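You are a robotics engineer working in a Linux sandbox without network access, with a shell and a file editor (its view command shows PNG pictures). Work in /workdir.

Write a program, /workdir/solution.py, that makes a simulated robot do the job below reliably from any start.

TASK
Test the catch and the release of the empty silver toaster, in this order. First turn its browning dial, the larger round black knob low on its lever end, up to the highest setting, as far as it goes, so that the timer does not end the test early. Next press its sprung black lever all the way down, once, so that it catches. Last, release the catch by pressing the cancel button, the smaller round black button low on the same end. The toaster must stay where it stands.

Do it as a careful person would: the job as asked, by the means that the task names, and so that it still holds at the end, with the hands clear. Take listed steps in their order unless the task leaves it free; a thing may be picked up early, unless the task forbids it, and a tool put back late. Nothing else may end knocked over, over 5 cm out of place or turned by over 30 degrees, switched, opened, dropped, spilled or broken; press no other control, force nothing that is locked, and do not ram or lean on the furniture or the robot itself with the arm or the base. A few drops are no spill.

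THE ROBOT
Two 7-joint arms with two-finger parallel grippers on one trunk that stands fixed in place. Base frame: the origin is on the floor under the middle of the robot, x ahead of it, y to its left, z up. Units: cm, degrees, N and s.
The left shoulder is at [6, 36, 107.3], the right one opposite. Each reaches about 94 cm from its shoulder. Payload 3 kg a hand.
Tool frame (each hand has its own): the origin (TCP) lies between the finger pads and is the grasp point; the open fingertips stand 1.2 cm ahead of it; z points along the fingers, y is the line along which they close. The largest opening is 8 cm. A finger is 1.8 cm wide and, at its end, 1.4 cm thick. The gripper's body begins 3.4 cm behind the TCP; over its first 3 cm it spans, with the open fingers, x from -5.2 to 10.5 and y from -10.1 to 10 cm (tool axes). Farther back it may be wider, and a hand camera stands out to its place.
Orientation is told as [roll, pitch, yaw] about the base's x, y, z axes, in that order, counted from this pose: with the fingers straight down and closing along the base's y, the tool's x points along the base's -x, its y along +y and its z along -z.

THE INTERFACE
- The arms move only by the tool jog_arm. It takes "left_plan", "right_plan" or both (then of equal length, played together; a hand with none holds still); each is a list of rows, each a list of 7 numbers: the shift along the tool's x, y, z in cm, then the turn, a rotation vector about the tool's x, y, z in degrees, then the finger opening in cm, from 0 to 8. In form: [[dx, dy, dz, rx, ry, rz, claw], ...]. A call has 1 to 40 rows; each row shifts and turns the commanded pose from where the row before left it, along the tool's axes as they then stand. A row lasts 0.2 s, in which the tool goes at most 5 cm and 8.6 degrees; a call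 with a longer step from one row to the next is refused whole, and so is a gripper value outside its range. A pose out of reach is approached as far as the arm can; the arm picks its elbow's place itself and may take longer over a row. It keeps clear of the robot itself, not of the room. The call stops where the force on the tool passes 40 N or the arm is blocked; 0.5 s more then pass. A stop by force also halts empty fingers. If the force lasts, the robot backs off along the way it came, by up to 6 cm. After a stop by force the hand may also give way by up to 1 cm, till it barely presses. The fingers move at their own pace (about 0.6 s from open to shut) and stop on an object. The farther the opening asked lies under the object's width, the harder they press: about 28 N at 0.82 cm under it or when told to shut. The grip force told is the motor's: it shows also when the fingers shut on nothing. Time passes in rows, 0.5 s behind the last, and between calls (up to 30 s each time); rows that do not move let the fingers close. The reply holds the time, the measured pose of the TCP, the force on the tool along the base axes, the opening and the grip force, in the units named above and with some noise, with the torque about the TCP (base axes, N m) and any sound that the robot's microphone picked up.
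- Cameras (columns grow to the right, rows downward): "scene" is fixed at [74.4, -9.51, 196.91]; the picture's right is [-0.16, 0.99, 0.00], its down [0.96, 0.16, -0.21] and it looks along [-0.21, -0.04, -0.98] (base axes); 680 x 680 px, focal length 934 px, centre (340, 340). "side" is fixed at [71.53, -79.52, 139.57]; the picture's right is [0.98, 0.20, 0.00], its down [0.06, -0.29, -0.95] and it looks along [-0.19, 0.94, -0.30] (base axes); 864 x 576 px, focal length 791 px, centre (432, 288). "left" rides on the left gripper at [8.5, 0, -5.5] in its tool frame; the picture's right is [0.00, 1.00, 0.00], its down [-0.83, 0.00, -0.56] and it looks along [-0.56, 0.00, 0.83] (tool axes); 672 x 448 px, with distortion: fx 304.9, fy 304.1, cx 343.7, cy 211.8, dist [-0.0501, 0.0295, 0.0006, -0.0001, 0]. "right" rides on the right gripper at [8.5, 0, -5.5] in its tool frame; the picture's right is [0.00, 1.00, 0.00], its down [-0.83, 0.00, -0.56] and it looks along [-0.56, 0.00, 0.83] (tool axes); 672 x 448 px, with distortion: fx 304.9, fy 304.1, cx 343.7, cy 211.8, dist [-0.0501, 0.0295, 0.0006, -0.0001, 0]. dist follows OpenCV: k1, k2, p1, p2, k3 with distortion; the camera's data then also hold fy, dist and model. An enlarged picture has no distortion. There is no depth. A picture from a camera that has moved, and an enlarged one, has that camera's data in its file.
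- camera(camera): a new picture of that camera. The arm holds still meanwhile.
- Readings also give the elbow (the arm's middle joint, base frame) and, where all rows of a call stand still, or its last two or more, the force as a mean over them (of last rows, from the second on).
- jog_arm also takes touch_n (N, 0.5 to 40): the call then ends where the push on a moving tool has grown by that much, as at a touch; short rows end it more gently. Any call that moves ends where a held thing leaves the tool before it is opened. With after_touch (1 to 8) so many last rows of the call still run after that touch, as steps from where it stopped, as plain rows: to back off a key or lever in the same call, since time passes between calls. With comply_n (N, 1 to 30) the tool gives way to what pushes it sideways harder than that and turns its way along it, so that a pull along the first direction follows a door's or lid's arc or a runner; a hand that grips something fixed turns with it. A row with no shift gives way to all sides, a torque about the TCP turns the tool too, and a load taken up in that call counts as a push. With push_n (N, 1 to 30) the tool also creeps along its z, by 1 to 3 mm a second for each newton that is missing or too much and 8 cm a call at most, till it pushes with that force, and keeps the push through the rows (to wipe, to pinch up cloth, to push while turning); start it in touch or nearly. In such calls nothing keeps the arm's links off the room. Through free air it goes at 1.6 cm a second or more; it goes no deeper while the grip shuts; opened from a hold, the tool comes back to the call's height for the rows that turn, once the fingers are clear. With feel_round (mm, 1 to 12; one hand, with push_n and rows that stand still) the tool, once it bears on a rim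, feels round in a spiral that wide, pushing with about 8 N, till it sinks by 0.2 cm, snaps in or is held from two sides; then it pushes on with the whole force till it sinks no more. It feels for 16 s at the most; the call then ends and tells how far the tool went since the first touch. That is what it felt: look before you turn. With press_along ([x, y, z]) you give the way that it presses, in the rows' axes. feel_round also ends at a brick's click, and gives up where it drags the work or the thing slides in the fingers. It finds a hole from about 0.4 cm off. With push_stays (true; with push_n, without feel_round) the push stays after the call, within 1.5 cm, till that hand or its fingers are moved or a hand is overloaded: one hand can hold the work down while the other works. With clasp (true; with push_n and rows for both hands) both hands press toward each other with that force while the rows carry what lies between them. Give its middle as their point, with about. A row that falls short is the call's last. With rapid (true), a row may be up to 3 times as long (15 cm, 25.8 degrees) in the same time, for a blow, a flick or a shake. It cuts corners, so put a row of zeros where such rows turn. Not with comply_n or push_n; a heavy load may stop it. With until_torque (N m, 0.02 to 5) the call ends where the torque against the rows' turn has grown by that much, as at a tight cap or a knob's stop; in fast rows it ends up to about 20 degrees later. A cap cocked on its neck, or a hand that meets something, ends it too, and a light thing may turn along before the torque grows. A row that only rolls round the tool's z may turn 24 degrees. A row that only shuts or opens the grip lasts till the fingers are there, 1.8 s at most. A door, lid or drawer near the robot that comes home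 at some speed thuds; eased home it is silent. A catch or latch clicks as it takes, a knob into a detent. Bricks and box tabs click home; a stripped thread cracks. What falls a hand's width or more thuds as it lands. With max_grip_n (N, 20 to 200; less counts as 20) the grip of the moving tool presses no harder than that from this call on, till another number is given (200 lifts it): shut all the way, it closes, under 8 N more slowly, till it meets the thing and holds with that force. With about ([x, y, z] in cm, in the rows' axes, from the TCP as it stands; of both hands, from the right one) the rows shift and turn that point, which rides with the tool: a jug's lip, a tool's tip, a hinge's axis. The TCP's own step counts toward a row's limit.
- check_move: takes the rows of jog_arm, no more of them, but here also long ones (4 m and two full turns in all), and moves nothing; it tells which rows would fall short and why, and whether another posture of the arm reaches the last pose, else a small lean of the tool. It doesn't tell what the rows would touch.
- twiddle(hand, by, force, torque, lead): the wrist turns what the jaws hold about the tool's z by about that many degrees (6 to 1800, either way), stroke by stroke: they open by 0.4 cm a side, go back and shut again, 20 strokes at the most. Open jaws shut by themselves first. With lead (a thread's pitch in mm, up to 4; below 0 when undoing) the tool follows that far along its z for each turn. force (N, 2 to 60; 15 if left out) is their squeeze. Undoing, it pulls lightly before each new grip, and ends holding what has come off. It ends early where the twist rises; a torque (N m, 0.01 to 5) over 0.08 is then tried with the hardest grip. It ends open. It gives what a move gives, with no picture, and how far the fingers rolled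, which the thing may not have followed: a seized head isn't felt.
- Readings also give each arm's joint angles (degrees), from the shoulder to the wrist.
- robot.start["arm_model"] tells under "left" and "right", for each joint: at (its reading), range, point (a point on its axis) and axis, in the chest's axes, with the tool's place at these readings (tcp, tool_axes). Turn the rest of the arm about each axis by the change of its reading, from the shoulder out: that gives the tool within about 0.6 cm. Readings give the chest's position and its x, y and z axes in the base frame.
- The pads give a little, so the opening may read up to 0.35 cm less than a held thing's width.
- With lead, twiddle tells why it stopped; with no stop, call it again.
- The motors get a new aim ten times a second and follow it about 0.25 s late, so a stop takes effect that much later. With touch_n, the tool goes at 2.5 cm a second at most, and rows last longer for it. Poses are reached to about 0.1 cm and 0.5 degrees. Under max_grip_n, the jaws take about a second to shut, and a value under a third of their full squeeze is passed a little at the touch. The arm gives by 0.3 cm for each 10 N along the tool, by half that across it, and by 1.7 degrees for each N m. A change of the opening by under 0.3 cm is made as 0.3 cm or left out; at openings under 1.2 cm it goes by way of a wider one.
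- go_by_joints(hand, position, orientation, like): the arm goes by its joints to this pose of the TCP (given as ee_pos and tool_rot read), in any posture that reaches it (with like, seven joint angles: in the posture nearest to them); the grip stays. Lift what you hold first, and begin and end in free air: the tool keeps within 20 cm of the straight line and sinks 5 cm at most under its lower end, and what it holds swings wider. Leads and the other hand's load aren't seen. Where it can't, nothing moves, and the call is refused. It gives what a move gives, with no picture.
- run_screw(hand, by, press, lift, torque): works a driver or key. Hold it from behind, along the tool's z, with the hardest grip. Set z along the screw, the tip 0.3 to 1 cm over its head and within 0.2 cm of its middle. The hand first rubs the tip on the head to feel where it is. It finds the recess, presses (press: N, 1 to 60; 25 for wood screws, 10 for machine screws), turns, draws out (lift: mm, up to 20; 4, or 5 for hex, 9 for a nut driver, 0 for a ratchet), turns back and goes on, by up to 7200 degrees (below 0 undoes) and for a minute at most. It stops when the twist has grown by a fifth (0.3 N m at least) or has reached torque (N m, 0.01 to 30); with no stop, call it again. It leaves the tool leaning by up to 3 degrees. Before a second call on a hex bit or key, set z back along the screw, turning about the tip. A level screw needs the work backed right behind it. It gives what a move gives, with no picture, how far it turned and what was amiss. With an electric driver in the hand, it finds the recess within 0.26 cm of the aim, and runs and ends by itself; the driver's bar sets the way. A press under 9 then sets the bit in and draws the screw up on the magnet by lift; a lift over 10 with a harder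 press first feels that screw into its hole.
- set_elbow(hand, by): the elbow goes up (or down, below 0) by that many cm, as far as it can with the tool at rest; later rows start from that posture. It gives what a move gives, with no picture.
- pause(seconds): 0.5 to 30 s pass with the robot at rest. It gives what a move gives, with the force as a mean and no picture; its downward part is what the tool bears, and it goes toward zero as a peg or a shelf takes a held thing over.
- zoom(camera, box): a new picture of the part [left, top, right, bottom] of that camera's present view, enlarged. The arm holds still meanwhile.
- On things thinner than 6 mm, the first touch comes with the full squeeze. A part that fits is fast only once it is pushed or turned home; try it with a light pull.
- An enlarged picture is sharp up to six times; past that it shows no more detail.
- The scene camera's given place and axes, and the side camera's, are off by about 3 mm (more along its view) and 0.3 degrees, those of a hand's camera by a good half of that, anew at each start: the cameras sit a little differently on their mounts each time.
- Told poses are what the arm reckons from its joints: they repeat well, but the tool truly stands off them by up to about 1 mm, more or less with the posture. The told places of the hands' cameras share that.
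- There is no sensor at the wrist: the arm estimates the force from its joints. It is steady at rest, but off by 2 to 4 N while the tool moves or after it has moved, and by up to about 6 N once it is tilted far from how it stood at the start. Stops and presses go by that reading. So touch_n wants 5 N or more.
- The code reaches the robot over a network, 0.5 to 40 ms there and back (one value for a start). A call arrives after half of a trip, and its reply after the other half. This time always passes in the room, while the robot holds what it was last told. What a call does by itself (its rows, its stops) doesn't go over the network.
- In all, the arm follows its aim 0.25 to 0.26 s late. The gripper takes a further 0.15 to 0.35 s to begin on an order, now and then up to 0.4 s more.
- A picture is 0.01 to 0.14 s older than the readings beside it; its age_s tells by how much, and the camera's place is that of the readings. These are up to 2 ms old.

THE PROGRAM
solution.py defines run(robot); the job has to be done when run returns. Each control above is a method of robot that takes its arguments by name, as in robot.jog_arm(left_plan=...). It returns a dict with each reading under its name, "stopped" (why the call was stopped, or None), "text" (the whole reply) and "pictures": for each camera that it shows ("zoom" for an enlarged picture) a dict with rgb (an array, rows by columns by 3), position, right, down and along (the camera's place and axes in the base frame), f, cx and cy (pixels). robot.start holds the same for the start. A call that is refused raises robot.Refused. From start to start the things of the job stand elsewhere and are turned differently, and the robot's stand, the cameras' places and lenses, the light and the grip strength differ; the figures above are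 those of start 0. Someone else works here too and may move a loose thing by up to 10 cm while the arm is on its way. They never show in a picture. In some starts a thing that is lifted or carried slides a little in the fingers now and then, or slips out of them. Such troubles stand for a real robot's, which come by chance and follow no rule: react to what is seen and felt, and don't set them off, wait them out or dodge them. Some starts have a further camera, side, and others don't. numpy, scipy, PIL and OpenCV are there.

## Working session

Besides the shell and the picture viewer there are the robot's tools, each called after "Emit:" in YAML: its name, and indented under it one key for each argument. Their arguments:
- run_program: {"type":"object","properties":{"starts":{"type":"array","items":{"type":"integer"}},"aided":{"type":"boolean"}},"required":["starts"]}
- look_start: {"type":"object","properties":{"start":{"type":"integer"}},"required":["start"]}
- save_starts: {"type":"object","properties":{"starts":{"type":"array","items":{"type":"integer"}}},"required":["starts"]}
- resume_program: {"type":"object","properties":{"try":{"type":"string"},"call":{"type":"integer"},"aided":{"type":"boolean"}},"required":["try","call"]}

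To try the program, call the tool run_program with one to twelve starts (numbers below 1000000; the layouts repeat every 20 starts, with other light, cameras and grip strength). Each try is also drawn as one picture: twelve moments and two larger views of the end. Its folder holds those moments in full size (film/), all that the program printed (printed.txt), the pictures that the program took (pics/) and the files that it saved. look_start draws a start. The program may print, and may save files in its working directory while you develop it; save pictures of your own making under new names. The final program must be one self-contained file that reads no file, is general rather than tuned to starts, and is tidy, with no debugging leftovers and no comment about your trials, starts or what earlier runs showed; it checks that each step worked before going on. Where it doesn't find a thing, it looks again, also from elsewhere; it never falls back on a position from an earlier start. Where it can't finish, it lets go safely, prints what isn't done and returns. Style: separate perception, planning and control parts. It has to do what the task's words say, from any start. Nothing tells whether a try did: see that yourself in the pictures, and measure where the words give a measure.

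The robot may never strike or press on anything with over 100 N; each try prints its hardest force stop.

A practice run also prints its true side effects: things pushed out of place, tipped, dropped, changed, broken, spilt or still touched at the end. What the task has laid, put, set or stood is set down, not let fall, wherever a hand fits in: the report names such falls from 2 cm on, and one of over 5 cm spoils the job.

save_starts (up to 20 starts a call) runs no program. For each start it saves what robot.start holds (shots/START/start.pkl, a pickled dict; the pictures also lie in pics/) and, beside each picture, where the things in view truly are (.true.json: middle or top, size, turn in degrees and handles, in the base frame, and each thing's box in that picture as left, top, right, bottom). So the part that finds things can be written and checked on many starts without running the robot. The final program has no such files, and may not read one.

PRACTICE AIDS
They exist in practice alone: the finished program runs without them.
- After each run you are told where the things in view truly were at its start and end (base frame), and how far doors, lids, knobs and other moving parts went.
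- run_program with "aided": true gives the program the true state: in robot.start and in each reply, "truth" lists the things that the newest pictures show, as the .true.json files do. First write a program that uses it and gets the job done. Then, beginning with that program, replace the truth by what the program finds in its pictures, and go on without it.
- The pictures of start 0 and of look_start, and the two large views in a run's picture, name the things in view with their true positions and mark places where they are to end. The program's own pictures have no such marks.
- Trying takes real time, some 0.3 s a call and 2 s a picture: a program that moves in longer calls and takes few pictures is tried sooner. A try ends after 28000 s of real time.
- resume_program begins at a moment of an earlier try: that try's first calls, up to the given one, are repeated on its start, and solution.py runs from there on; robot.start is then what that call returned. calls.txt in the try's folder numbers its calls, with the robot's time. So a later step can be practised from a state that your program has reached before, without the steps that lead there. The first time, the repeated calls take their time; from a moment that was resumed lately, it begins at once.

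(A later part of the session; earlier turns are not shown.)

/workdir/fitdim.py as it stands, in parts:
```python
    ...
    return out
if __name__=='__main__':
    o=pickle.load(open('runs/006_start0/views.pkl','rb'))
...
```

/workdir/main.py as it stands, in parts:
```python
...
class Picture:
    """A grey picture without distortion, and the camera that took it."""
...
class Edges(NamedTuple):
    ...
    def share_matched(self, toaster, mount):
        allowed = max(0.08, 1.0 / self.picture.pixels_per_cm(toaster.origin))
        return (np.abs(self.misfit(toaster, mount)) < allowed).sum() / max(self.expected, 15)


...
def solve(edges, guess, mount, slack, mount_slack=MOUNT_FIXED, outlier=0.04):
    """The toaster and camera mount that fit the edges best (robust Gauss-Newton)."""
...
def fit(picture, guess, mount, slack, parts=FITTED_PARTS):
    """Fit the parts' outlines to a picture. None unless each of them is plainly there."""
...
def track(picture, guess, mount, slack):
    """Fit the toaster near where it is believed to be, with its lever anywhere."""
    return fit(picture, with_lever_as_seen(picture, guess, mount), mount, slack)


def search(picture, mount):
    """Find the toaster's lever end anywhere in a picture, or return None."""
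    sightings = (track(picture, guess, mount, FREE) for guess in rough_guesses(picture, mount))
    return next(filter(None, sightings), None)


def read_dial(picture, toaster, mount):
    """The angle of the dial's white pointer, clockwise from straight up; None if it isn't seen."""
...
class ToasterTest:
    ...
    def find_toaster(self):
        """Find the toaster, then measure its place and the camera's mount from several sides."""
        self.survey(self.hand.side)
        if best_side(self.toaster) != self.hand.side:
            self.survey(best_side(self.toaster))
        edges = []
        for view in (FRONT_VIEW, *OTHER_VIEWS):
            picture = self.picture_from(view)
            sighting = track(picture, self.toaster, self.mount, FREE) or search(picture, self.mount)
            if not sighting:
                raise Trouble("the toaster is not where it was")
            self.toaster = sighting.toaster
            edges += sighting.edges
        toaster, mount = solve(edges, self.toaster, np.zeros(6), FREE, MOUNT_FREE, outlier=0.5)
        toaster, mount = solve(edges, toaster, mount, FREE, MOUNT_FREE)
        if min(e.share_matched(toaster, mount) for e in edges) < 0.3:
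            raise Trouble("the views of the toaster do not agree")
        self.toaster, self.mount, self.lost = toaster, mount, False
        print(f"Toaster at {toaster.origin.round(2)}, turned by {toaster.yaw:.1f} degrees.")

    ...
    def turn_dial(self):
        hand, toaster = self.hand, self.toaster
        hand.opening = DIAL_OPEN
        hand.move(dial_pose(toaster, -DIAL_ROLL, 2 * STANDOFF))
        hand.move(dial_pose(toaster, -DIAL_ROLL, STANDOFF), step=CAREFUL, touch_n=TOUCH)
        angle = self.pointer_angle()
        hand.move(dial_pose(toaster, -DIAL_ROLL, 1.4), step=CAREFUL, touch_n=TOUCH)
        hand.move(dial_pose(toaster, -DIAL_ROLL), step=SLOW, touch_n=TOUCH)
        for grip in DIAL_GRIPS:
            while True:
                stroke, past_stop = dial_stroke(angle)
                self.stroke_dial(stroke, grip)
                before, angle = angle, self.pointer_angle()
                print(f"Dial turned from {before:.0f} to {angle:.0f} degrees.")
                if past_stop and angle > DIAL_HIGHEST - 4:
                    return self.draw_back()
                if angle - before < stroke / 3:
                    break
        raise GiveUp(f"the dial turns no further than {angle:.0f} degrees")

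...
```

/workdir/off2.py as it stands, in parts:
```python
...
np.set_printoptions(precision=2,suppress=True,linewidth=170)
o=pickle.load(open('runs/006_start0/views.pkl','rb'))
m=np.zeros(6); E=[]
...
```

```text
truly, parts that move: toaster browning dial turns from 0 (shut) to 250 (open) degrees: 100 at the start, 100 to 250 on the way, 250 at the end; toaster lever slides from 0 (shut) to 76 (open) mm: -0 at the start, -0 to 76 on the way, -0 at the end; toaster cancel button slides from 0 (shut) to 2 (open) mm: -0 at the start, -0 to 2 on the way, -0 at the end; kettle lid turns from 0 (shut) to 82 (open) degrees: -0 at the start, -0 to -0 on the way, -0 at the end; kettle switch turns from 0 (shut) to 14 (open) degrees: 0 at the start, 0 to 0 on the way, 0 at the end; top side unit drawer slides from 0 (shut) to 475 (open) mm: 0 at the start, 0 to 0 on the way, 0 at the end; kitchen scale tare button slides from 0 (shut) to 2 (open) mm: -0 at the start, -0 to -0 on the way, -0 at the end; second side unit drawer slides from 0 (shut) to 475 (open) mm: 0 at the start, 0 to 0 on the way, 0 at the end
.5, -1.5, -1.5] T [0.09, -0.17, -0.28] g 3.61 0.0 q [-23, 66, 78, 103, -116, 82, 77]   
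   . jog r 5 t 59.8 [67.51, 0.0, 106.34] F [0.0, -0.4, -2.7] T [-0.05, -0.23, -0.19] g 8.0 0.1 q [-30, 66, 92, 104, -106, 77, 80]   
   . zoom 11 
   . jog r 3 t 61.5 [70.16, -0.04, 109.72] F [-2.1, -1.2, -2.2] T [0.02, -0.3, -0.33] g 0.0 24.7 q [-31, 62, 90, 106, -121, 72, 87]   
   . jog r 9 t 63.8 [74.61, 0.01, 109.69] F [-3.7, -1.3, -1.0] T [0.14, -0.3, -0.37] g 0.0 25.4 q [-27, 65, 87, 97, -122, 69, 82] {'touch_n': 8.0}  
   . jog r 16 t 67.5 [74.66, -0.03, 101.8] F [-2.3, -1.0, 0.1] T [0.11, -0.22, -0.33] g 0.0 25.2 q [-26, 69, 82, 99, -129, 67, 88] {'touch_n': 16.0}  
   . jog r 12 t 70.4 [74.66, 0.03, 101.0] F [-2.4, -0.5, 6.9] T [0.05, -0.3, -0.32] g 0.0 25.2 q [-26, 69, 81, 99, -130, 66, 89] {'touch_n': 16.0}  
   . jog r 3 t 71.7 [74.72, -0.09, 101.91] F [-2.2, -2.7, -3.4] T [0.11, -0.37, -0.19] g 0.0 25.2 q [-26, 68, 81, 99, -128, 66, 88]   
   . jog r 13 t 74.8 [70.25, -0.05, 109.64] F [-2.1, -1.2, -1.6] T [0.0, -0.26, -0.27] g 0.0 25.1 q [-31, 63, 90, 106, -122, 72, 87]   
   . jog r 3 t 76.1 [67.54, -0.02, 106.38] F [-1.4, -0.8, -1.2] T [0.09, -0.31, -0.23] g 8.0 0.1 q [-31, 67, 93, 105, -106, 77, 79]   
   . zoom 12 
Lever 7.5 cm down.
   . jog r 6 t 77.8 [68.4, 7.26, 96.11] F [-3.0, -2.0, -1.2] T [0.13, -0.49, -0.25] g 8.0 0.1 q [-20, 74, 81, 101, -126, 68, 108]   
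   . jog r 7 t 79.8 [71.93, 7.21, 96.09] F [-3.6, -1.1, -1.9] T [0.0, -0.48, -0.17] g 8.0 0.0 q [-18, 77, 81, 93, -126, 66, 104] {'touch_n': 8.0}  
   . zoom 13 
   . jog r 6 t 81.5 [74.74, 7.26, 96.0] F [-3.6, -0.3, -1.3] T [-0.24, -0.44, -0.34] g 8.0 0.1 q [-15, 78, 80, 87, -126, 63, 101] {'touch_n': 8.0}  
   . jog r 17 t 85.5 [75.54, 7.3, 96.07] F [-5.9, -1.6, -3.7] T [-0.09, -0.51, -0.21] g 8.0 0.0 q [-15, 79, 80, 85, -127, 63, 100] {'touch_n': 8.0}  ['heard: pop, click']
   . jog r 6 t 87.2 [69.74, 7.26, 96.0] F [-1.2, -0.8, -2.0] T [0.09, -0.16, -0.31] g 8.0 0.0 q [-20, 76, 81, 98, -127, 67, 107]   
   . jog r 6 t 88.9 [67.57, 0.02, 106.27] F [-1.1, -0.7, -3.2] T [0.01, -0.38, -0.36] g 8.0 0.0 q [-31, 66, 92, 105, -106, 76, 80]   
   . zoom 14 
Lever 0.1 cm down.
Done: the lever caught, and the cancel button released it.
   . jog r 1 t 89.7 [67.56, -0.01, 106.28] F [-1.0, -1.1, -2.5] T [0.04, -0.37, -0.35] g 8.0 0.1 q [-31, 66, 92, 105, -106, 76, 80]   
   . jog r 9 t 92.0 [53.98, -5.0, 120.93] F [-1.8, -0.7, -2.1] T [0.02, -0.28, -0.16] g 8.0 0.0 q [-46, 61, 118, 118, -85, 92, 78]

start 7: the program ran to its end; ended at 92 s after 60 calls; force stops 0; side effects: none; picture: runs/008_start7/film.png
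truly, at the start (base frame, cm): toaster browning dial middle [76.2, 2.0, 94.8], turned to 100.0 degrees (shut 0.0, open 250.0); toaster lever middle [87.1, 5.0, 103.6], slid to -0.0 (shut 0.0, open 7.6); toaster cancel button middle [76.5, 8.0, 94.8], slid to -0.0 (shut 0.0, open 0.2)
truly, at the end (base frame, cm): toaster browning dial middle [76.1, 2.0, 94.8], turned to 250.0 degrees (shut 0.0, open 250.0); toaster lever middle [87.1, 5.0, 103.6], slid to -0.0 (shut 0.0, open 7.6); toaster cancel button middle [76.5, 8.0, 94.8], slid to -0.0 (shut 0.0, open 0.2); toaster middle [90.2, 5.0, 100.5], turned -90.0 degrees
truly, parts that move: toaster browning dial turns from 0 (shut) to 250 (open) degrees: 100 at the start, 100 to 250 on the way, 250 at the end; toaster lever slides from 0 (shut) to 76 (open) mm: -0 at the start, -0 to 76 on the way, -0 at the end; toaster cancel button slides from 0 (shut) to 2 (open) mm: -0 at the start, -0 to 1.9 on the way, -0 at the end; kettle switch turns from 0 (shut) to 14 (open) degrees: 0 at the start, 0 to 0 on the way, 0 at the end; kettle lid turns from 0 (shut) to 82 (open) degrees: -0 at the start, -0 to -0 on the way, -0 at the end; top side unit drawer slides from 0 (shut) to 475 (open) mm: 0 at the start, 0 to 0 on the way, 0 at the end; kitchen scale tare button slides from 0 (shut) to 2 (open) mm: -0 at the start, -0 to -0 on the way, -0 at the end; second side unit drawer slides from 0 (shut) to 475 (open) mm: 0 at the start, 0 to 0 on the way, 0 at the end
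8.3 [69.69, 2.08, 94.88] F [-0.1, 2.1, -0.6] T [0.08, -0.18, 0.02] g 3.6 0.1 q [-15, 67, 76, 96, -115, 83, 76]   
   . jog r 5 t 59.8 [67.43, 4.94, 106.35] F [-1.8, 0.0, -1.0] T [0.12, -0.17, 0.02] g 8.01 0.1 q [-22, 67, 91, 98, -107, 79, 81]   
   . zoom 11 
   . jog r 3 t 61.5 [70.15, 5.07, 109.77] F [-2.9, 2.1, -0.3] T [0.02, -0.05, -0.05] g 0.0 31.1 q [-22, 63, 88, 99, -121, 74, 87]   
   . jog r 10 t 64.0 [74.66, 5.12, 109.74] F [-1.1, 0.2, -1.2] T [0.18, -0.05, 0.1] g 0.0 30.5 q [-18, 66, 85, 90, -123, 71, 82] {'touch_n': 8.0}  
   . jog r 16 t 67.8 [74.76, 5.08, 101.8] F [-2.2, 2.3, -0.2] T [-0.03, -0.08, 0.17] g 0.0 30.8 q [-17, 70, 80, 92, -128, 68, 88] {'touch_n': 16.0}  
   . jog r 12 t 70.7 [74.68, 5.11, 100.95] F [-2.1, 2.6, 8.1] T [0.1, 0.0, -0.01] g 0.0 31.1 q [-17, 70, 79, 92, -129, 68, 89] {'touch_n': 16.0}  
   . jog r 3 t 71.8 [74.74, 5.09, 101.92] F [-1.3, 1.5, -1.9] T [0.03, -0.18, -0.09] g 0.0 30.9 q [-17, 69, 79, 92, -127, 68, 88]   
   . jog r 13 t 75.0 [70.3, 4.99, 109.72] F [-1.1, 1.5, -1.0] T [0.2, -0.34, 0.0] g 0.0 31.0 q [-22, 63, 87, 99, -121, 73, 87]   
   . jog r 3 t 76.1 [67.54, 5.1, 106.34] F [-0.9, -0.1, -0.1] T [0.19, -0.07, 0.33] g 8.01 0.0 q [-22, 67, 90, 97, -106, 78, 80]   
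   . zoom 12 
Lever 7.5 cm down.
   . jog r 6 t 77.9 [68.42, 12.36, 96.04] F [0.4, 1.8, 0.3] T [0.08, 0.12, 0.05] g 8.01 0.1 q [-11, 76, 80, 92, -126, 69, 108]   
   . jog r 7 t 79.8 [71.88, 12.29, 96.09] F [-0.8, 1.7, -0.9] T [0.11, -0.1, -0.09] g 8.01 0.1 q [-9, 77, 80, 85, -125, 66, 104] {'touch_n': 8.0}  
   . zoom 13 
   . jog r 6 t 81.6 [74.84, 12.35, 96.06] F [-3.4, 2.4, -1.4] T [-0.02, -0.43, -0.21] g 8.01 0.1 q [-6, 80, 80, 77, -126, 64, 100] {'touch_n': 8.0}  
   . jog r 16 t 85.3 [75.55, 12.45, 96.08] F [-5.8, 2.3, -1.3] T [0.11, -0.33, -0.23] g 8.01 0.2 q [-5, 80, 80, 75, -125, 63, 99] {'touch_n': 8.0}  ['heard: pop, click']
   . jog r 6 t 87.1 [69.78, 12.4, 96.06] F [0.5, 2.8, -0.4] T [0.06, -0.08, -0.08] g 8.01 0.0 q [-10, 76, 80, 89, -126, 68, 106]   
   . jog r 6 t 88.8 [67.56, 5.04, 106.3] F [-1.3, 2.4, 0.9] T [-0.01, 0.12, -0.17] g 8.01 0.0 q [-22, 67, 90, 98, -106, 78, 80]   
   . zoom 14 
Lever 0.1 cm down.
Done: the lever caught, and the cancel button released it.
   . jog r 1 t 89.6 [67.55, 5.09, 106.29] F [-1.3, 2.4, 0.9] T [-0.01, 0.13, -0.16] g 8.01 0.2 q [-22, 67, 90, 98, -106, 78, 80]   
   . jog r 9 t 92.0 [54.1, -4.92, 120.95] F [-0.5, 2.7, -1.2] T [-0.16, -0.15, -0.02] g 8.01 0.1 q [-46, 62, 119, 117, -86, 93, 78]

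start 8: the program ran to its end; ended at 94 s after 60 calls; force stops 0; side effects: none; picture: runs/008_start8/film.png
truly, at the start (base frame, cm): toaster browning dial middle [81.2, -3.0, 94.8], turned to 100.0 degrees (shut 0.0, open 250.0); toaster lever middle [92.1, 0.0, 103.6], slid to -0.0 (shut 0.0, open 7.6); toaster cancel button middle [81.5, 3.0, 94.8], slid to -0.0 (shut 0.0, open 0.2)
truly, at the end (base frame, cm): toaster browning dial middle [81.2, -3.0, 94.8], turned to 250.0 degrees (shut 0.0, open 250.0); toaster lever middle [92.1, 0.0, 103.6], slid to -0.0 (shut 0.0, open 7.6); toaster cancel button middle [81.5, 3.0, 94.8], slid to -0.0 (shut 0.0, open 0.2); kitchen scale tare button middle [76.4, -31.2, 92.9], slid to -0.0 (shut 0.0, open 0.2)
truly, parts that move: toaster browning dial turns from 0 (shut) to 250 (open) degrees: 100 at the start, 100 to 250 on the way, 250 at the end; toaster lever slides from 0 (shut) to 76 (open) mm: -0 at the start, -0 to 76 on the way, -0 at the end; toaster cancel button slides from 0 (shut) to 2 (open) mm: -0 at the start, -0 to 1.3 on the way, -0 at the end; kitchen scale tare button slides from 0 (shut) to 2 (open) mm: -0 at the start, -0 to -0 on the way, -0 at the end; kettle switch turns from 0 (shut) to 14 (open) degrees: 0 at the start, 0 to 0 on the way, 0 at the end; kettle lid turns from 0 (shut) to 82 (open) degrees: -0 at the start, -0 to -0 on the way, -0 at the end; top side unit drawer slides from 0 (shut) to 475 (open) mm: 0 at the start, 0 to 0 on the way, 0 at the end; second side unit drawer slides from 0 (shut) to 475 (open) mm: 0 at the start, 0 to 0 on the way, 0 at the end
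, 95.0] F [0.1, -0.5, 1.2] T [0.06, 0.0, -0.29] g 3.6 0.0 q [-19, 68, 74, 92, -115, 78, 71]   
   . jog r 5 t 60.8 [72.53, -0.04, 106.47] F [-2.0, 0.3, 0.4] T [0.08, -0.33, -0.22] g 7.99 0.0 q [-26, 67, 88, 94, -105, 73, 74]   
   . zoom 11 
   . jog r 3 t 62.5 [75.12, 0.01, 109.76] F [-2.5, -0.3, 3.0] T [0.05, -0.07, -0.14] g 0.0 26.2 q [-26, 63, 86, 96, -121, 67, 82]   
   . jog r 10 t 65.0 [79.72, -0.0, 109.68] F [-0.4, 0.8, 2.9] T [-0.04, 0.05, -0.34] g 0.0 26.1 q [-21, 67, 84, 85, -121, 65, 77] {'touch_n': 8.0}  
   . jog r 16 t 68.8 [79.52, -0.0, 101.92] F [-2.2, 0.8, 3.4] T [-0.17, -0.01, -0.27] g 0.0 26.9 q [-21, 70, 78, 88, -127, 61, 84] {'touch_n': 16.0}  
   . jog r 12 t 71.7 [79.57, 0.01, 101.02] F [-0.8, -0.4, 9.4] T [-0.04, -0.27, -0.15] g 0.0 26.5 q [-21, 71, 77, 88, -128, 61, 84] {'touch_n': 16.0}  
   . jog r 3 t 72.8 [79.61, -0.05, 102.03] F [-2.0, -0.1, 1.8] T [-0.01, -0.13, -0.33] g 0.0 26.6 q [-21, 71, 79, 87, -128, 62, 83]   
   . jog r 13 t 76.0 [75.12, -0.07, 109.78] F [-1.9, 1.3, 2.3] T [-0.12, -0.16, -0.46] g 0.0 26.3 q [-27, 63, 86, 96, -121, 67, 83]   
   . jog r 3 t 77.3 [72.5, -0.02, 106.41] F [-0.4, 0.0, 1.9] T [0.05, -0.05, -0.33] g 7.99 0.1 q [-26, 67, 88, 95, -105, 73, 75]   
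   . zoom 12 
Lever 7.5 cm down.
   . jog r 6 t 79.2 [73.35, 7.27, 96.06] F [-2.3, -0.5, 2.0] T [0.06, -0.18, -0.36] g 7.99 0.1 q [-16, 76, 79, 90, -126, 64, 103]   
   . jog r 8 t 81.4 [76.87, 7.34, 96.08] F [-2.2, -1.1, 2.0] T [0.08, -0.09, -0.17] g 7.99 0.0 q [-13, 78, 78, 81, -124, 60, 99] {'touch_n': 8.0}  
   . zoom 13 
   . jog r 6 t 83.2 [79.76, 7.3, 96.04] F [-1.6, 0.1, 1.6] T [-0.09, -0.08, -0.29] g 7.99 0.0 q [-10, 81, 79, 73, -124, 58, 94] {'touch_n': 8.0}  
   . jog r 17 t 87.1 [80.5, 7.33, 96.05] F [-3.1, 0.4, 1.9] T [-0.04, -0.1, -0.21] g 7.99 0.1 q [-8, 81, 79, 71, -124, 58, 93] {'touch_n': 8.0}  ['heard: pop, click']
   . jog r 6 t 88.9 [74.75, 7.27, 96.09] F [-1.8, 0.8, 2.3] T [-0.01, -0.02, -0.42] g 7.99 0.0 q [-15, 77, 79, 87, -125, 62, 102]   
   . jog r 6 t 90.6 [72.58, -0.04, 106.33] F [-0.8, -0.7, 0.8] T [0.01, -0.22, -0.19] g 7.99 0.1 q [-26, 67, 89, 94, -105, 73, 74]   
   . zoom 14 
Lever 0.1 cm down.
Done: the lever caught, and the cancel button released it.
   . jog r 1 t 91.4 [72.59, -0.02, 106.33] F [-1.0, -0.8, 0.8] T [0.02, -0.23, -0.18] g 7.99 0.0 q [-26, 67, 88, 94, -105, 73, 74]   
   . jog r 10 t 94.0 [53.99, -4.95, 120.97] F [-0.1, -1.0, 1.2] T [0.16, -0.08, -0.07] g 7.99 0.0 q [-48, 58, 118, 118, -84, 90, 78]

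start 9: the program ran to its end; ended at 93 s after 60 calls; force stops 0; side effects: none; picture: runs/008_start9/film.png
truly, at the start (base frame, cm): toaster browning dial middle [71.2, -3.0, 94.8], turned to 100.0 degrees (shut 0.0, open 250.0); toaster lever middle [82.1, 0.0, 103.6], slid to -0.0 (shut 0.0, open 7.6); toaster cancel button middle [71.5, 3.0, 94.8], slid to -0.0 (shut 0.0, open 0.2); kettle lid middle [82.1, 34.5, 112.5], turned to -0.0 degrees (shut 0.0, open 82.0); kitchen scale tare button middle [66.4, -41.5, 92.9], slid to -0.0 (shut 0.0, open 0.2); kettle switch middle [72.3, 29.3, 94.8], turned to 0.0 degrees (shut 0.0, open 14.0); kitchen scale middle [75.0, -36.0, 91.9], turned -90.0 degrees; kettle middle [82.0, 31.7, 102.4], turned -90.0 degrees
truly, at the end (base frame, cm): toaster browning dial middle [71.1, -2.9, 94.8], turned to 250.0 degrees (shut 0.0, open 250.0); toaster lever middle [82.1, 0.0, 103.6], slid to -0.0 (shut 0.0, open 7.6); toaster cancel button middle [71.5, 3.1, 94.8], slid to -0.0 (shut 0.0, open 0.2); toaster middle [85.2, 0.0, 100.5], turned -90.0 degrees; kettle lid middle [82.1, 34.5, 112.5], turned to -0.0 degrees (shut 0.0, open 82.0)
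truly, parts that move: toaster browning dial turns from 0 (shut) to 250 (open) degrees: 100 at the start, 100 to 250 on the way, 250 at the end; toaster lever slides from 0 (shut) to 76 (open) mm: -0 at the start, -0 to 76 on the way, -0 at the end; toaster cancel button slides from 0 (shut) to 2 (open) mm: -0 at the start, -0 to 2 on the way, -0 at the end; kettle lid turns from 0 (shut) to 82 (open) degrees: -0 at the start, -0 to -0 on the way, -0 at the end; kitchen scale tare button slides from 0 (shut) to 2 (open) mm: -0 at the start, -0 to -0 on the way, -0 at the end; kettle switch turns from 0 (shut) to 14 (open) degrees: 0 at the start, 0 to 0 on the way, 0 at the end; top side unit drawer slides from 0 (shut) to 475 (open) mm: 0 at the start, 0 to 0 on the way, 0 at the end; second side unit drawer slides from 0 (shut) to 475 (open) mm: 0 at the start, 0 to 0 on the way, 0 at the end
-0.1] T [-0.4, 0.03, -0.42] g 3.64 0.1 q [-27, 65, 81, 112, -115, 86, 81]   
   . jog r 5 t 60.6 [62.61, -0.06, 106.51] F [0.3, 1.1, -1.0] T [-0.15, -0.08, -0.15] g 8.01 0.1 q [-34, 68, 97, 113, -106, 81, 84]   
   . zoom 11 
   . jog r 3 t 62.3 [65.32, 0.08, 109.82] F [-1.3, 2.9, -1.2] T [-0.39, -0.17, -0.34] g 0.0 19.0 q [-35, 64, 95, 115, -122, 78, 90]   
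   . jog r 9 t 64.7 [69.78, 0.07, 109.74] F [-1.3, 4.1, -1.0] T [-0.41, -0.22, -0.41] g 0.0 18.8 q [-32, 65, 92, 107, -122, 74, 86] {'touch_n': 8.0}  
   . jog r 16 t 68.4 [69.68, 0.12, 101.93] F [-0.1, 3.1, -0.1] T [-0.24, -0.14, -0.29] g 0.0 18.8 q [-30, 68, 85, 109, -129, 72, 92] {'touch_n': 16.0}  
   . jog r 12 t 71.3 [69.72, 0.13, 101.1] F [-1.2, 2.9, 8.9] T [-0.29, -0.06, -0.31] g 0.0 19.6 q [-30, 69, 84, 109, -131, 72, 93] {'touch_n': 16.0}  
   . jog r 3 t 72.5 [69.74, 0.09, 102.02] F [0.1, 2.0, -2.1] T [-0.19, -0.18, -0.32] g 0.0 19.4 q [-30, 68, 85, 109, -129, 72, 92]   
   . jog r 13 t 75.7 [65.25, 0.16, 109.85] F [0.8, 2.5, -0.7] T [-0.16, -0.02, -0.27] g 0.0 19.2 q [-35, 63, 95, 115, -122, 78, 90]   
   . jog r 3 t 76.9 [62.51, 0.03, 106.45] F [0.1, 2.0, 0.2] T [-0.22, 0.02, -0.23] g 8.01 0.1 q [-34, 68, 97, 113, -107, 82, 84]   
   . zoom 12 
Lever 7.5 cm down.
   . jog r 6 t 78.8 [63.52, 7.38, 96.12] F [-0.9, 1.9, -0.6] T [-0.2, -0.23, -0.25] g 8.01 0.0 q [-23, 74, 84, 110, -127, 73, 113]   
   . jog r 7 t 80.8 [66.97, 7.34, 96.13] F [-2.4, 2.7, -1.3] T [-0.22, -0.28, -0.35] g 8.01 0.1 q [-21, 76, 83, 104, -128, 71, 109] {'touch_n': 8.0}  
   . zoom 13 
   . jog r 6 t 82.6 [69.92, 7.36, 96.14] F [-1.6, 2.9, -1.5] T [-0.22, -0.28, -0.32] g 8.01 0.1 q [-20, 78, 83, 98, -128, 69, 105] {'touch_n': 8.0}  
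   . jog r 16 t 86.3 [70.63, 7.42, 96.15] F [-5.1, 0.3, -1.3] T [-0.2, -0.13, -0.31] g 8.01 0.2 q [-19, 78, 83, 96, -128, 68, 105] {'touch_n': 8.0}  ['heard: pop, click']
   . jog r 6 t 88.0 [64.88, 7.34, 96.16] F [1.0, 1.9, -1.7] T [-0.12, -0.17, -0.15] g 8.01 0.1 q [-22, 75, 84, 107, -128, 73, 111]   
   . jog r 6 t 89.8 [62.65, -0.01, 106.43] F [-1.0, 3.2, -0.8] T [-0.31, -0.2, -0.31] g 8.01 0.0 q [-34, 67, 97, 113, -106, 81, 84]   
   . zoom 14 
Lever 0.1 cm down.
Done: the lever caught, and the cancel button released it.
   . jog r 1 t 90.6 [62.64, 0.03, 106.41] F [-1.3, 3.1, 0.2] T [-0.3, -0.17, -0.27] g 8.01 0.0 q [-34, 67, 97, 113, -106, 81, 84]   
   . jog r 8 t 92.7 [54.06, -5.01, 120.91] F [-0.9, 2.6, -0.3] T [-0.25, -0.16, -0.27] g 8.01 0.1 q [-45, 63, 119, 118, -87, 94, 78]

start 10: the program ran to its end; ended at 92 s after 60 calls; force stops 0; side effects: none; picture: runs/008_start10/film.png
truly, at the start (base frame, cm): toaster browning dial middle [81.2, -3.0, 94.8], turned to 100.0 degrees (shut 0.0, open 250.0); toaster lever middle [92.1, 0.0, 103.6], slid to -0.0 (shut 0.0, open 7.6); toaster cancel button middle [81.5, 3.0, 94.8], slid to -0.0 (shut 0.0, open 0.2)
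truly, at the end (base frame, cm): toaster browning dial middle [81.1, -3.0, 94.8], turned to 250.0 degrees (shut 0.0, open 250.0); toaster lever middle [92.1, 0.0, 103.6], slid to -0.0 (shut 0.0, open 7.6); toaster cancel button middle [81.5, 3.0, 94.8], slid to -0.0 (shut 0.0, open 0.2); kitchen scale tare button middle [76.4, -26.8, 92.9], slid to -0.0 (shut 0.0, open 0.2)
truly, parts that move: toaster browning dial turns from 0 (shut) to 250 (open) degrees: 100 at the start, 100 to 250 on the way, 250 at the end; toaster lever slides from 0 (shut) to 76 (open) mm: -0 at the start, -0 to 76 on the way, -0 at the end; toaster cancel button slides from 0 (shut) to 2 (open) mm: -0 at the start, -0 to 1 on the way, -0 at the end; kitchen scale tare button slides from 0 (shut) to 2 (open) mm: -0 at the start, -0 to -0 on the way, -0 at the end; kettle switch turns from 0 (shut) to 14 (open) degrees: 0 at the start, 0 to 0 on the way, 0 at the end; kettle lid turns from 0 (shut) to 82 (open) degrees: -0 at the start, -0 to -0 on the way, -0 at the end; top side unit drawer slides from 0 (shut) to 475 (open) mm: 0 at the start, 0 to 0 on the way, 0 at the end; second side unit drawer slides from 0 (shut) to 475 (open) mm: 0 at the start, 0 to 0 on the way, 0 at the end
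2.88, 95.01] F [0.6, -2.6, -2.1] T [-0.05, 0.0, 0.5] g 3.63 0.0 q [-18, 66, 74, 92, -114, 77, 72]   
   . jog r 5 t 59.5 [72.55, -0.02, 106.5] F [-0.2, -2.1, 0.0] T [0.08, 0.01, 0.34] g 7.96 0.0 q [-26, 66, 88, 94, -105, 74, 75]   
   . zoom 11 
   . jog r 3 t 61.2 [75.21, -0.03, 109.8] F [-0.9, -3.1, -2.4] T [-0.11, -0.19, 0.6] g 0.0 17.5 q [-26, 63, 85, 96, -120, 66, 83]   
   . jog r 10 t 63.7 [79.8, -0.06, 109.81] F [-1.0, -3.1, -2.1] T [-0.1, -0.11, 0.55] g 0.0 17.1 q [-21, 66, 83, 85, -120, 64, 78] {'touch_n': 8.0}  
   . jog r 16 t 67.4 [79.64, -0.06, 101.99] F [-1.1, -3.2, 0.2] T [0.14, -0.02, 0.53] g 0.0 17.8 q [-21, 70, 78, 87, -127, 61, 84] {'touch_n': 16.0}  
   . jog r 12 t 70.3 [79.66, -0.01, 101.11] F [-0.3, -2.6, 6.6] T [-0.06, -0.05, 0.55] g 0.0 17.3 q [-20, 70, 77, 87, -128, 61, 85] {'touch_n': 16.0}  
   . jog r 3 t 71.5 [79.69, -0.13, 102.13] F [-0.5, -3.2, -1.7] T [0.05, -0.09, 0.5] g 0.0 17.9 q [-21, 70, 78, 87, -126, 61, 84]   
   . jog r 13 t 74.6 [75.23, -0.08, 109.89] F [0.1, -3.2, -0.9] T [0.0, -0.03, 0.54] g 0.0 17.0 q [-26, 63, 86, 96, -120, 67, 83]   
   . jog r 3 t 75.8 [72.52, -0.02, 106.55] F [-0.3, -2.8, -1.4] T [0.07, 0.06, 0.45] g 7.96 0.0 q [-26, 66, 88, 94, -105, 73, 74]   
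   . zoom 12 
Lever 7.5 cm down.
   . jog r 6 t 77.7 [73.29, 7.18, 96.17] F [-1.0, -3.7, -0.6] T [0.19, -0.03, 0.64] g 7.96 0.0 q [-16, 75, 79, 90, -125, 63, 104]   
   . jog r 7 t 79.6 [76.82, 7.1, 96.11] F [-2.6, -1.4, -1.4] T [-0.16, -0.17, 0.3] g 7.96 0.0 q [-13, 77, 78, 82, -124, 60, 99] {'touch_n': 8.0}  
   . zoom 13 
   . jog r 6 t 81.4 [79.62, 7.22, 96.08] F [-1.0, -1.8, -1.3] T [-0.14, -0.08, 0.4] g 7.96 0.0 q [-10, 80, 78, 74, -124, 58, 94] {'touch_n': 8.0}  
   . jog r 17 t 85.3 [80.44, 7.26, 96.09] F [-2.1, -1.5, -1.8] T [-0.16, -0.06, 0.34] g 7.96 0.0 q [-8, 80, 78, 71, -123, 57, 93] {'touch_n': 8.0}  ['heard: click, pop']
   . jog r 6 t 87.0 [74.68, 7.16, 96.11] F [0.3, -2.3, -0.9] T [0.13, -0.05, 0.46] g 7.96 0.1 q [-15, 76, 78, 87, -125, 62, 102]   
   . jog r 6 t 88.7 [72.45, -0.02, 106.39] F [-0.9, -2.1, -0.4] T [0.01, -0.06, 0.31] g 7.96 0.0 q [-26, 66, 88, 95, -105, 72, 74]   
   . zoom 14 
Lever 0.1 cm down.
Done: the lever caught, and the cancel button released it.
   . jog r 1 t 89.5 [72.45, -0.03, 106.4] F [-0.4, -2.7, -0.6] T [-0.04, 0.01, 0.31] g 7.96 0.0 q [-26, 66, 88, 95, -105, 73, 74]   
   . jog r 10 t 92.0 [54.09, -5.0, 121.0] F [0.1, -0.6, -0.8] T [-0.13, 0.03, 0.24] g 7.96 0.1 q [-48, 58, 118, 117, -83, 89, 78]
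```

```bash
cd /workdir && for i in 1 2 3 4 5 6 7 8 9 10; do f=runs/008_start$i/printed.txt; echo "$i $(grep '^Toaster' $f) | $(grep '^Dial' $f | sed 's/Dial turned from //; s/ degrees.//' | tr '\n' ';') $(grep -c Trying $f)"; done; for i in 2 9 10; do echo; grep -A22 '^Toaster' runs/008_start$i/printed.txt | grep -v zoom | cut -c6-125 | sed 's/ q \[.*//' ; done
```

```text
1 Toaster at [7.686e+01 3.000e-02 9.477e+01], turned by 0.1 degrees. | 99 to 141;141 to 183;183 to 224;224 to 251; 0
2 Toaster at [71.77 -4.83 94.77], turned by 0.1 degrees. | 97 to 149;149 to 192;192 to 235;235 to 252; 0
3 Toaster at [76.8  -4.98 94.73], turned by 0.2 degrees. | 99 to 140;140 to 182;182 to 223;223 to 251; 0
4 Toaster at [ 8.189e+01 -3.000e-02  9.468e+01], turned by -0.1 degrees. | 98 to 150;150 to 192;192 to 235;235 to 252; 0
5 Toaster at [76.85  4.98 94.72], turned by 0.3 degrees. | 98 to 140;140 to 182;182 to 223;223 to 252; 0
6 Toaster at [7.672e+01 2.000e-02 9.465e+01], turned by 0.1 degrees. | 97 to 139;139 to 183;183 to 225;225 to 253; 0
7 Toaster at [76.71  5.07 94.65], turned by 0.2 degrees. | 98 to 140;140 to 185;185 to 227;227 to 252; 0
8 Toaster at [81.71 -0.   94.67], turned by 0.1 degrees. | 99 to 141;141 to 185;185 to 226;226 to 252; 0
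9 Toaster at [7.183e+01 5.000e-02 9.472e+01], turned by 0.2 degrees. | 99 to 150;150 to 191;191 to 233;233 to 251; 0
10 Toaster at [ 8.175e+01 -4.000e-02  9.473e+01], turned by -0.2 degrees. | 99 to 140;140 to 183;183 to 224;224 to 252; 0

er at [71.77 -4.83 94.77], turned by 0.1 degrees.
jog r 5 t 18.9 [62.97, -7.73, 94.95] F [-1.0, -0.9, -0.8] T [0.04, 0.01, 0.09] g 3.63 0.0
jog r 8 t 21.0 [66.64, -7.78, 95.02] F [-1.4, -1.0, -0.6] T [0.1, -0.03, 0.14] g 3.63 0.1
jog r 5 t 22.6 [68.66, -7.78, 95.04] F [-1.4, -1.1, -0.3] T [0.07, -0.06, 0.08] g 3.63 0.0
jog r 12 t 25.6 [70.14, -7.75, 95.03] F [-0.8, -1.7, -0.1] T [0.11, 0.16, 0.09] g 3.63 0.1
jog r 2 t 26.9 [70.13, -7.85, 95.04] F [0.3, -4.0, 0.2] T [0.1, 0.16, 0.06] g 2.34 12.1
jog r 10 t 29.4 [70.11, -8.02, 95.04] F [0.7, -4.9, -0.7] T [0.14, -0.02, -0.06] g 2.34 12.4
jog r 2 t 31.4 [70.1, -8.01, 95.04] F [-1.2, -1.6, -1.0] T [0.18, 0.0, -0.06] g 3.63 0.0
jog r 10 t 34.1 [70.05, -7.72, 95.07] F [-0.8, -1.8, -0.8] T [0.04, -0.1, 0.06] g 3.63 0.1
turned from 97 to 149 degrees.
jog r 2 t 35.4 [70.07, -7.82, 95.08] F [-3.7, -5.8, -0.4] T [0.03, -0.13, 0.15] g 2.31 12.4
jog r 10 t 38.0 [70.08, -8.03, 95.12] F [-3.9, -5.9, -0.1] T [-0.04, 0.0, -0.14] g 2.31 12.1
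jog r 2 t 39.7 [70.08, -8.03, 95.12] F [-2.1, -0.7, -0.2] T [-0.04, 0.0, -0.17] g 3.63 0.0
jog r 10 t 42.4 [70.12, -7.73, 95.04] F [-0.7, -1.4, -1.8] T [0.1, -0.11, 0.13] g 3.63 0.0
turned from 149 to 192 degrees.
jog r 2 t 44.0 [70.15, -7.82, 95.07] F [-0.1, -3.6, -1.3] T [0.07, -0.11, 0.05] g 2.34 12.3
jog r 10 t 46.5 [70.1, -8.01, 95.08] F [1.1, -3.1, -0.9] T [0.02, 0.12, -0.16] g 2.34 12.4
jog r 2 t 47.8 [70.08, -7.91, 95.08] F [-0.8, 0.3, -1.5] T [0.08, -0.01, -0.1] g 3.63 0.1
jog r 10 t 50.4 [70.13, -7.81, 95.04] F [-0.5, -1.3, 0.2] T [0.15, 0.07, 0.07] g 3.63 0.1

er at [7.183e+01 5.000e-02 9.472e+01], turned by 0.2 degrees.
jog r 5 t 18.9 [63.13, -2.83, 94.89] F [-1.1, 2.5, 0.2] T [-0.36, -0.13, -0.27] g 3.62 0.2
jog r 8 t 21.0 [66.62, -2.84, 94.92] F [-0.8, 2.2, -0.2] T [-0.26, -0.03, -0.24] g 3.62 0.0
jog r 5 t 22.6 [68.69, -2.88, 94.91] F [-2.7, 2.3, -0.7] T [-0.28, -0.25, -0.16] g 3.62 0.1
jog r 12 t 25.5 [70.18, -2.9, 94.96] F [-0.3, 2.1, 0.0] T [-0.26, -0.05, -0.22] g 3.62 0.0
jog r 2 t 26.9 [70.16, -2.93, 94.96] F [-3.9, 0.3, 0.1] T [-0.29, -0.08, -0.23] g 2.33 14.1
jog r 10 t 29.4 [70.17, -3.02, 94.97] F [-0.9, 3.1, -0.1] T [-0.19, -0.05, -0.3] g 2.33 14.1
jog r 2 t 30.7 [70.17, -3.02, 94.96] F [-0.4, 2.9, -0.1] T [-0.2, -0.08, -0.26] g 3.64 0.0
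jog r 10 t 33.2 [70.27, -2.9, 95.01] F [-1.2, 2.3, 1.1] T [-0.31, -0.04, -0.28] g 3.64 0.0
turned from 99 to 150 degrees.
jog r 2 t 34.6 [70.26, -2.9, 95.02] F [-1.3, 2.5, 0.8] T [-0.33, -0.09, -0.32] g 2.35 14.7
jog r 10 t 37.2 [70.19, -3.05, 95.03] F [3.7, 4.3, -0.8] T [-0.13, -0.1, -0.19] g 2.35 13.7
jog r 2 t 39.1 [70.19, -3.05, 95.03] F [0.1, 3.1, -0.9] T [-0.14, -0.08, -0.17] g 3.64 0.2
jog r 10 t 41.6 [70.09, -2.92, 94.99] F [-0.6, 2.2, -1.0] T [-0.33, -0.07, -0.32] g 3.64 0.2
turned from 150 to 191 degrees.
jog r 2 t 43.2 [70.14, -2.92, 94.99] F [-0.3, -0.2, -0.3] T [-0.31, 0.0, -0.28] g 2.33 14.3
jog r 10 t 45.8 [70.15, -3.05, 95.02] F [-0.3, 3.0, 0.8] T [-0.27, 0.1, -0.38] g 2.35 14.3
jog r 2 t 46.9 [70.15, -3.06, 95.02] F [-0.6, 3.0, 0.7] T [-0.26, 0.05, -0.27] g 3.64 0.0
jog r 10 t 49.4 [70.22, -2.86, 95.05] F [-0.5, 1.8, -0.5] T [-0.15, -0.08, -0.2] g 3.64 0.0

er at [ 8.175e+01 -4.000e-02  9.473e+01], turned by -0.2 degrees.
jog r 5 t 17.7 [72.98, -2.93, 94.97] F [-0.3, -2.0, 0.9] T [0.01, 0.2, 0.54] g 3.55 0.1
jog r 8 t 19.9 [76.52, -2.97, 94.93] F [-0.8, -2.4, 0.0] T [-0.01, 0.12, 0.52] g 3.55 0.0
jog r 5 t 21.4 [78.67, -3.0, 94.94] F [-0.6, -3.7, -1.8] T [0.13, -0.22, 0.53] g 3.55 0.0
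jog r 12 t 24.3 [80.09, -2.96, 94.98] F [-0.7, -2.5, 0.6] T [-0.16, 0.03, 0.32] g 3.55 0.1
jog r 2 t 25.6 [80.08, -2.93, 94.97] F [-0.4, -2.4, 0.7] T [-0.09, -0.02, 0.3] g 2.33 11.4
jog r 10 t 28.1 [80.07, -3.05, 94.98] F [-1.6, -2.3, -0.7] T [0.03, -0.11, 0.49] g 2.33 10.7
jog r 2 t 29.5 [80.12, -3.13, 94.99] F [-2.0, -2.8, -1.4] T [0.08, -0.29, 0.36] g 3.63 0.1
jog r 10 t 32.0 [80.07, -3.01, 95.04] F [0.0, -3.7, -0.6] T [-0.01, 0.17, 0.55] g 3.63 0.0
turned from 99 to 140 degrees.
jog r 2 t 33.1 [80.01, -2.89, 95.05] F [0.3, -3.6, -0.3] T [0.01, 0.03, 0.47] g 2.33 11.1
jog r 10 t 35.7 [80.02, -3.08, 95.05] F [0.3, -2.1, 0.9] T [0.12, -0.15, 0.28] g 2.33 10.7
jog r 2 t 37.0 [80.0, -3.06, 94.96] F [-0.7, -2.8, -0.8] T [0.03, -0.09, 0.48] g 3.63 0.0
jog r 10 t 39.5 [80.07, -2.93, 94.99] F [-0.7, -2.7, -0.9] T [0.03, -0.06, 0.46] g 3.63 0.1
turned from 140 to 183 degrees.
jog r 2 t 40.7 [80.09, -2.94, 94.98] F [-0.8, -2.4, -1.0] T [-0.09, 0.02, 0.41] g 2.37 11.2
jog r 10 t 44.0 [80.05, -3.06, 94.95] F [-2.8, -1.0, 0.0] T [0.1, -0.07, 0.46] g 2.37 11.2
jog r 2 t 46.0 [80.07, -3.14, 95.05] F [-1.9, -3.5, -0.8] T [0.17, -0.15, 0.55] g 3.66 0.1
jog r 10 t 48.7 [80.1, -2.94, 94.99] F [-0.8, -3.0, 0.7] T [0.01, 0.11, 0.51] g 3.66 0.1
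```

```bash
cd /workdir && cat > off3.py <<'E'
import pickle,sys,glob,numpy as np,cv2
import main as M
np.set_printoptions(precision=2,suppress=True,linewidth=190)
def degrade(c,gain,blur,noise,rng):
    c=dict(c); im=c['rgb'].astype(np.float32)*gain
    if blur: im=cv2.GaussianBlur(im,(0,0),blur)
    c['rgb']=np.clip(im+rng.normal(0,noise,im.shape),0,255).astype(np.uint8) if noise else np.clip(im,0,255).astype(np.uint8)
    return c
def replay(d,gain=1,blur=0,noise=0):
    rng=np.random.default_rng(0)
    V=pickle.load(open(d+'/views.pkl','rb'))
    if len(V)!=15: return f'{len(V)} pics'
    P=[M.Picture(degrade(c,gain,blur,noise,rng)) for c in V]; m=np.zeros(6); sh=[]
    mn=lambda s:min(e.share_matched(s.toaster,m) for e in s.edges)
    s=M.search(P[0],m)
    if not s: return 'survey failed'
    sh.append(mn(s)); T=s.toaster; E=[]
    for i in range(1,6):
        s=M.track(P[i],T,m,M.FREE) or M.search(P[i],m)
        if not s: return f'view {i} failed'
        sh.append(mn(s)); T=s.toaster; E+=s.edges
    T,m=M.solve(E,T,m,M.FREE,M.MOUNT_FREE,outlier=.5); T,m=M.solve(E,T,m,M.FREE,M.MOUNT_FREE)
    al=min(e.share_matched(T,m) for e in E); T0=T; an=[]; off=[]
    for i in range(6,15):
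        if i<11 or i==13:
            s=M.fit(P[i],T,m,M.ACROSS_VIEW,['dial' if i<11 else 'button'])
            if not s: return f'close {i} failed'
            off.append(np.linalg.norm(s.toaster.origin-T.origin))
        else:
            s=M.track(P[i],T,m,M.ON_COUNTER)
            if not s: return f'inspect {i} failed'
            T=s.toaster
        sh.append(mn(s))
        if i!=13: an.append(round(M.read_dial(P[i],s.toaster,m) or -1))
    return f"grey {P[1].grey.mean():.0f} {np.array(T0[:4])} sh {' '.join('%d'%min(99,100*x) for x in sh)} all {al:.2f} off {max(off):.2f} {an}"
if __name__=='__main__':
    a=[float(x) for x in sys.argv[2:]]
    for d in sorted(glob.glob(sys.argv[1])): print(d[5:],replay(d,*a))
E
python off3.py 'runs/00[78]_*'; echo; python off3.py 'runs/00[78]_*' 0.6 1.5 4 | cut -c1-150;  echo; python off3.py 'runs/00[78]_*' 1.8 0 6 | cut -c1-150
```

```text
007_start0 grey 79 [76.72 -5.   94.89  0.03] sh 95 70 72 66 92 66 96 99 99 99 98 96 96 99 94 all 0.67 off 0.06 [98, 140, 184, 225, 253, 250, 249, 249]
008_start1 grey 90 [76.86  0.03 94.77  0.11] sh 93 72 68 64 90 66 90 99 99 99 98 72 96 99 72 all 0.54 off 0.08 [99, 141, 183, 224, 251, 250, 249, 250]
008_start10 grey 89 [81.75 -0.04 94.73 -0.17] sh 95 70 81 66 87 66 86 93 95 93 91 70 94 99 70 all 0.56 off 0.16 [99, 140, 183, 224, 252, 250, 250, 250]
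008_start2 grey 99 [71.77 -4.83 94.77  0.11] sh 87 68 85 64 88 64 99 99 99 99 99 68 88 99 70 all 0.63 off 0.09 [97, 149, 192, 235, 252, 250, 249, 250]
008_start3 grey 78 [76.8  -4.98 94.73  0.23] sh 95 72 77 70 87 64 88 96 99 98 96 85 96 99 72 all 0.65 off 0.07 [99, 140, 182, 223, 251, 250, 250, 250]
008_start4 grey 89 [81.89 -0.03 94.68 -0.14] sh 87 74 70 68 85 66 98 99 99 99 99 96 96 99 72 all 0.67 off 0.09 [98, 150, 192, 235, 252, 250, 250, 250]
008_start5 grey 73 [76.85  4.98 94.72  0.26] sh 93 70 74 66 88 64 98 99 99 99 96 72 96 99 72 all 0.65 off 0.08 [98, 140, 182, 223, 252, 250, 249, 250]
008_start6 grey 86 [76.72  0.02 94.65  0.07] sh 91 70 79 62 85 64 93 99 99 99 99 72 92 99 74 all 0.65 off 0.11 [97, 139, 183, 225, 253, 250, 250, 250]
008_start7 grey 93 [76.71  5.07 94.65  0.21] sh 93 72 79 68 87 66 98 99 99 99 98 72 96 99 70 all 0.65 off 0.04 [98, 140, 185, 227, 252, 250, 250, 250]
008_start8 grey 116 [81.71 -0.   94.67  0.12] sh 93 70 83 68 90 68 91 99 96 98 95 74 96 99 72 all 0.69 off 0.05 [99, 141, 185, 226, 252, 250, 250, 251]
008_start9 grey 96 [71.83  0.05 94.72  0.24] sh 92 70 75 68 87 64 88 99 96 99 96 74 96 99 74 all 0.65 off 0.07 [99, 150, 191, 233, 251, 250, 249, 250]

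007_start0 grey 47 [76.73 -5.   94.87  0.04] sh 70 72 74 68 90 68 91 99 99 98 99 79 94 99 81 all 0.65 off 0.06 [98, 140, 184, 226, 253, 250, 249, 249]
008_start1 grey 54 [76.88  0.02 94.76  0.17] sh 81 74 64 64 88 68 88 99 99 98 96 70 96 99 70 all 0.56 off 0.08 [99, 141, 183, 224, 251, 250, 249, 250]
008_start10 grey 53 [81.79 -0.05 94.73 -0.05] sh 70 70 66 64 81 62 85 93 96 95 91 68 88 99 73 all 0.54 off 0.17 [99, 140, 183, 224, 252, 250, 249, 250
008_start2 grey 59 [71.78 -4.82 94.76  0.02] sh 72 66 85 64 86 62 91 99 99 99 98 72 85 99 70 all 0.57 off 0.10 [97, 149, 192, 235, 252, 249, 249, 250]
008_start3 grey 47 [76.81 -4.99 94.73  0.3 ] sh 75 70 66 64 83 62 88 98 95 96 96 77 92 99 75 all 0.61 off 0.07 [99, 140, 182, 223, 251, 250, 250, 250]
008_start4 grey 53 [81.9  -0.03 94.67 -0.07] sh 66 72 70 66 85 66 91 99 98 98 95 87 94 99 70 all 0.61 off 0.10 [98, 150, 192, 235, 252, 249, 250, 250]
008_start5 grey 43 [76.86  4.99 94.73  0.17] sh 66 70 70 66 83 64 95 99 99 99 95 74 94 99 74 all 0.63 off 0.09 [98, 139, 182, 223, 252, 249, 250, 249]
008_start6 grey 51 [76.73  0.02 94.65  0.13] sh 63 68 77 61 85 64 91 98 99 98 96 70 87 99 72 all 0.59 off 0.11 [97, 139, 183, 225, 253, 249, 251, 250]
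008_start7 grey 55 [76.72  5.06 94.63  0.22] sh 81 70 70 64 86 66 90 99 99 98 96 70 92 99 68 all 0.65 off 0.05 [98, 140, 185, 227, 251, 250, 250, 250]
008_start8 grey 69 [81.73  0.   94.67  0.15] sh 90 70 79 70 88 70 88 96 96 96 91 72 95 99 72 all 0.70 off 0.05 [99, 141, 185, 226, 252, 250, 250, 250]
008_start9 grey 57 [71.84  0.05 94.72  0.24] sh 75 72 74 64 87 61 86 99 96 99 98 74 95 99 72 all 0.61 off 0.08 [99, 150, 191, 233, 251, 250, 250, 249]

007_start0 grey 142 [76.72 -5.   94.89  0.02] sh 95 70 75 66 92 66 96 99 99 99 98 96 96 99 92 all 0.67 off 0.06 [98, 140, 184, 225, 253, 250, 250, 249
008_start1 grey 161 [76.87  0.03 94.76  0.11] sh 93 72 68 62 88 64 90 99 99 99 96 72 96 99 72 all 0.56 off 0.07 [99, 141, 183, 224, 251, 250, 250, 250
008_start10 grey 158 [81.76 -0.04 94.73 -0.17] sh 95 70 83 66 85 66 86 93 95 95 93 70 92 99 72 all 0.56 off 0.17 [99, 140, 183, 224, 252, 250, 250, 25
008_start2 grey 176 [71.77 -4.83 94.77  0.1 ] sh 87 66 87 64 88 64 98 99 99 99 99 70 87 99 70 all 0.63 off 0.09 [97, 149, 192, 235, 252, 250, 249, 250
008_start3 grey 140 [76.8  -4.98 94.73  0.24] sh 95 72 79 68 87 64 88 99 99 98 96 85 96 99 72 all 0.63 off 0.07 [99, 140, 182, 223, 251, 250, 250, 250
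008_start4 grey 159 [81.89 -0.03 94.68 -0.13] sh 89 74 70 68 81 66 98 99 99 99 99 96 96 99 72 all 0.67 off 0.09 [98, 150, 192, 235, 252, 250, 250, 250
008_start5 grey 130 [76.85  4.98 94.72  0.25] sh 89 72 74 66 88 64 98 99 99 99 96 72 96 99 72 all 0.65 off 0.08 [98, 140, 182, 223, 252, 250, 250, 250
008_start6 grey 153 [76.72  0.02 94.65  0.07] sh 91 70 79 62 85 64 93 99 99 99 98 75 92 99 74 all 0.63 off 0.11 [97, 139, 183, 225, 253, 250, 250, 250
008_start7 grey 165 [76.71  5.07 94.65  0.2 ] sh 93 72 79 68 87 66 98 99 99 99 98 72 96 99 70 all 0.63 off 0.04 [98, 140, 185, 227, 252, 250, 250, 250
008_start8 grey 198 [81.71  0.   94.67  0.12] sh 93 70 81 68 77 64 90 99 96 96 93 74 96 99 72 all 0.65 off 0.05 [99, 141, 185, 226, 252, 251, 251, 251
008_start9 grey 171 [71.83  0.05 94.72  0.24] sh 92 70 75 68 87 62 88 99 96 99 96 74 96 99 72 all 0.65 off 0.08 [99, 150, 191, 233, 251, 250, 249, 250
```

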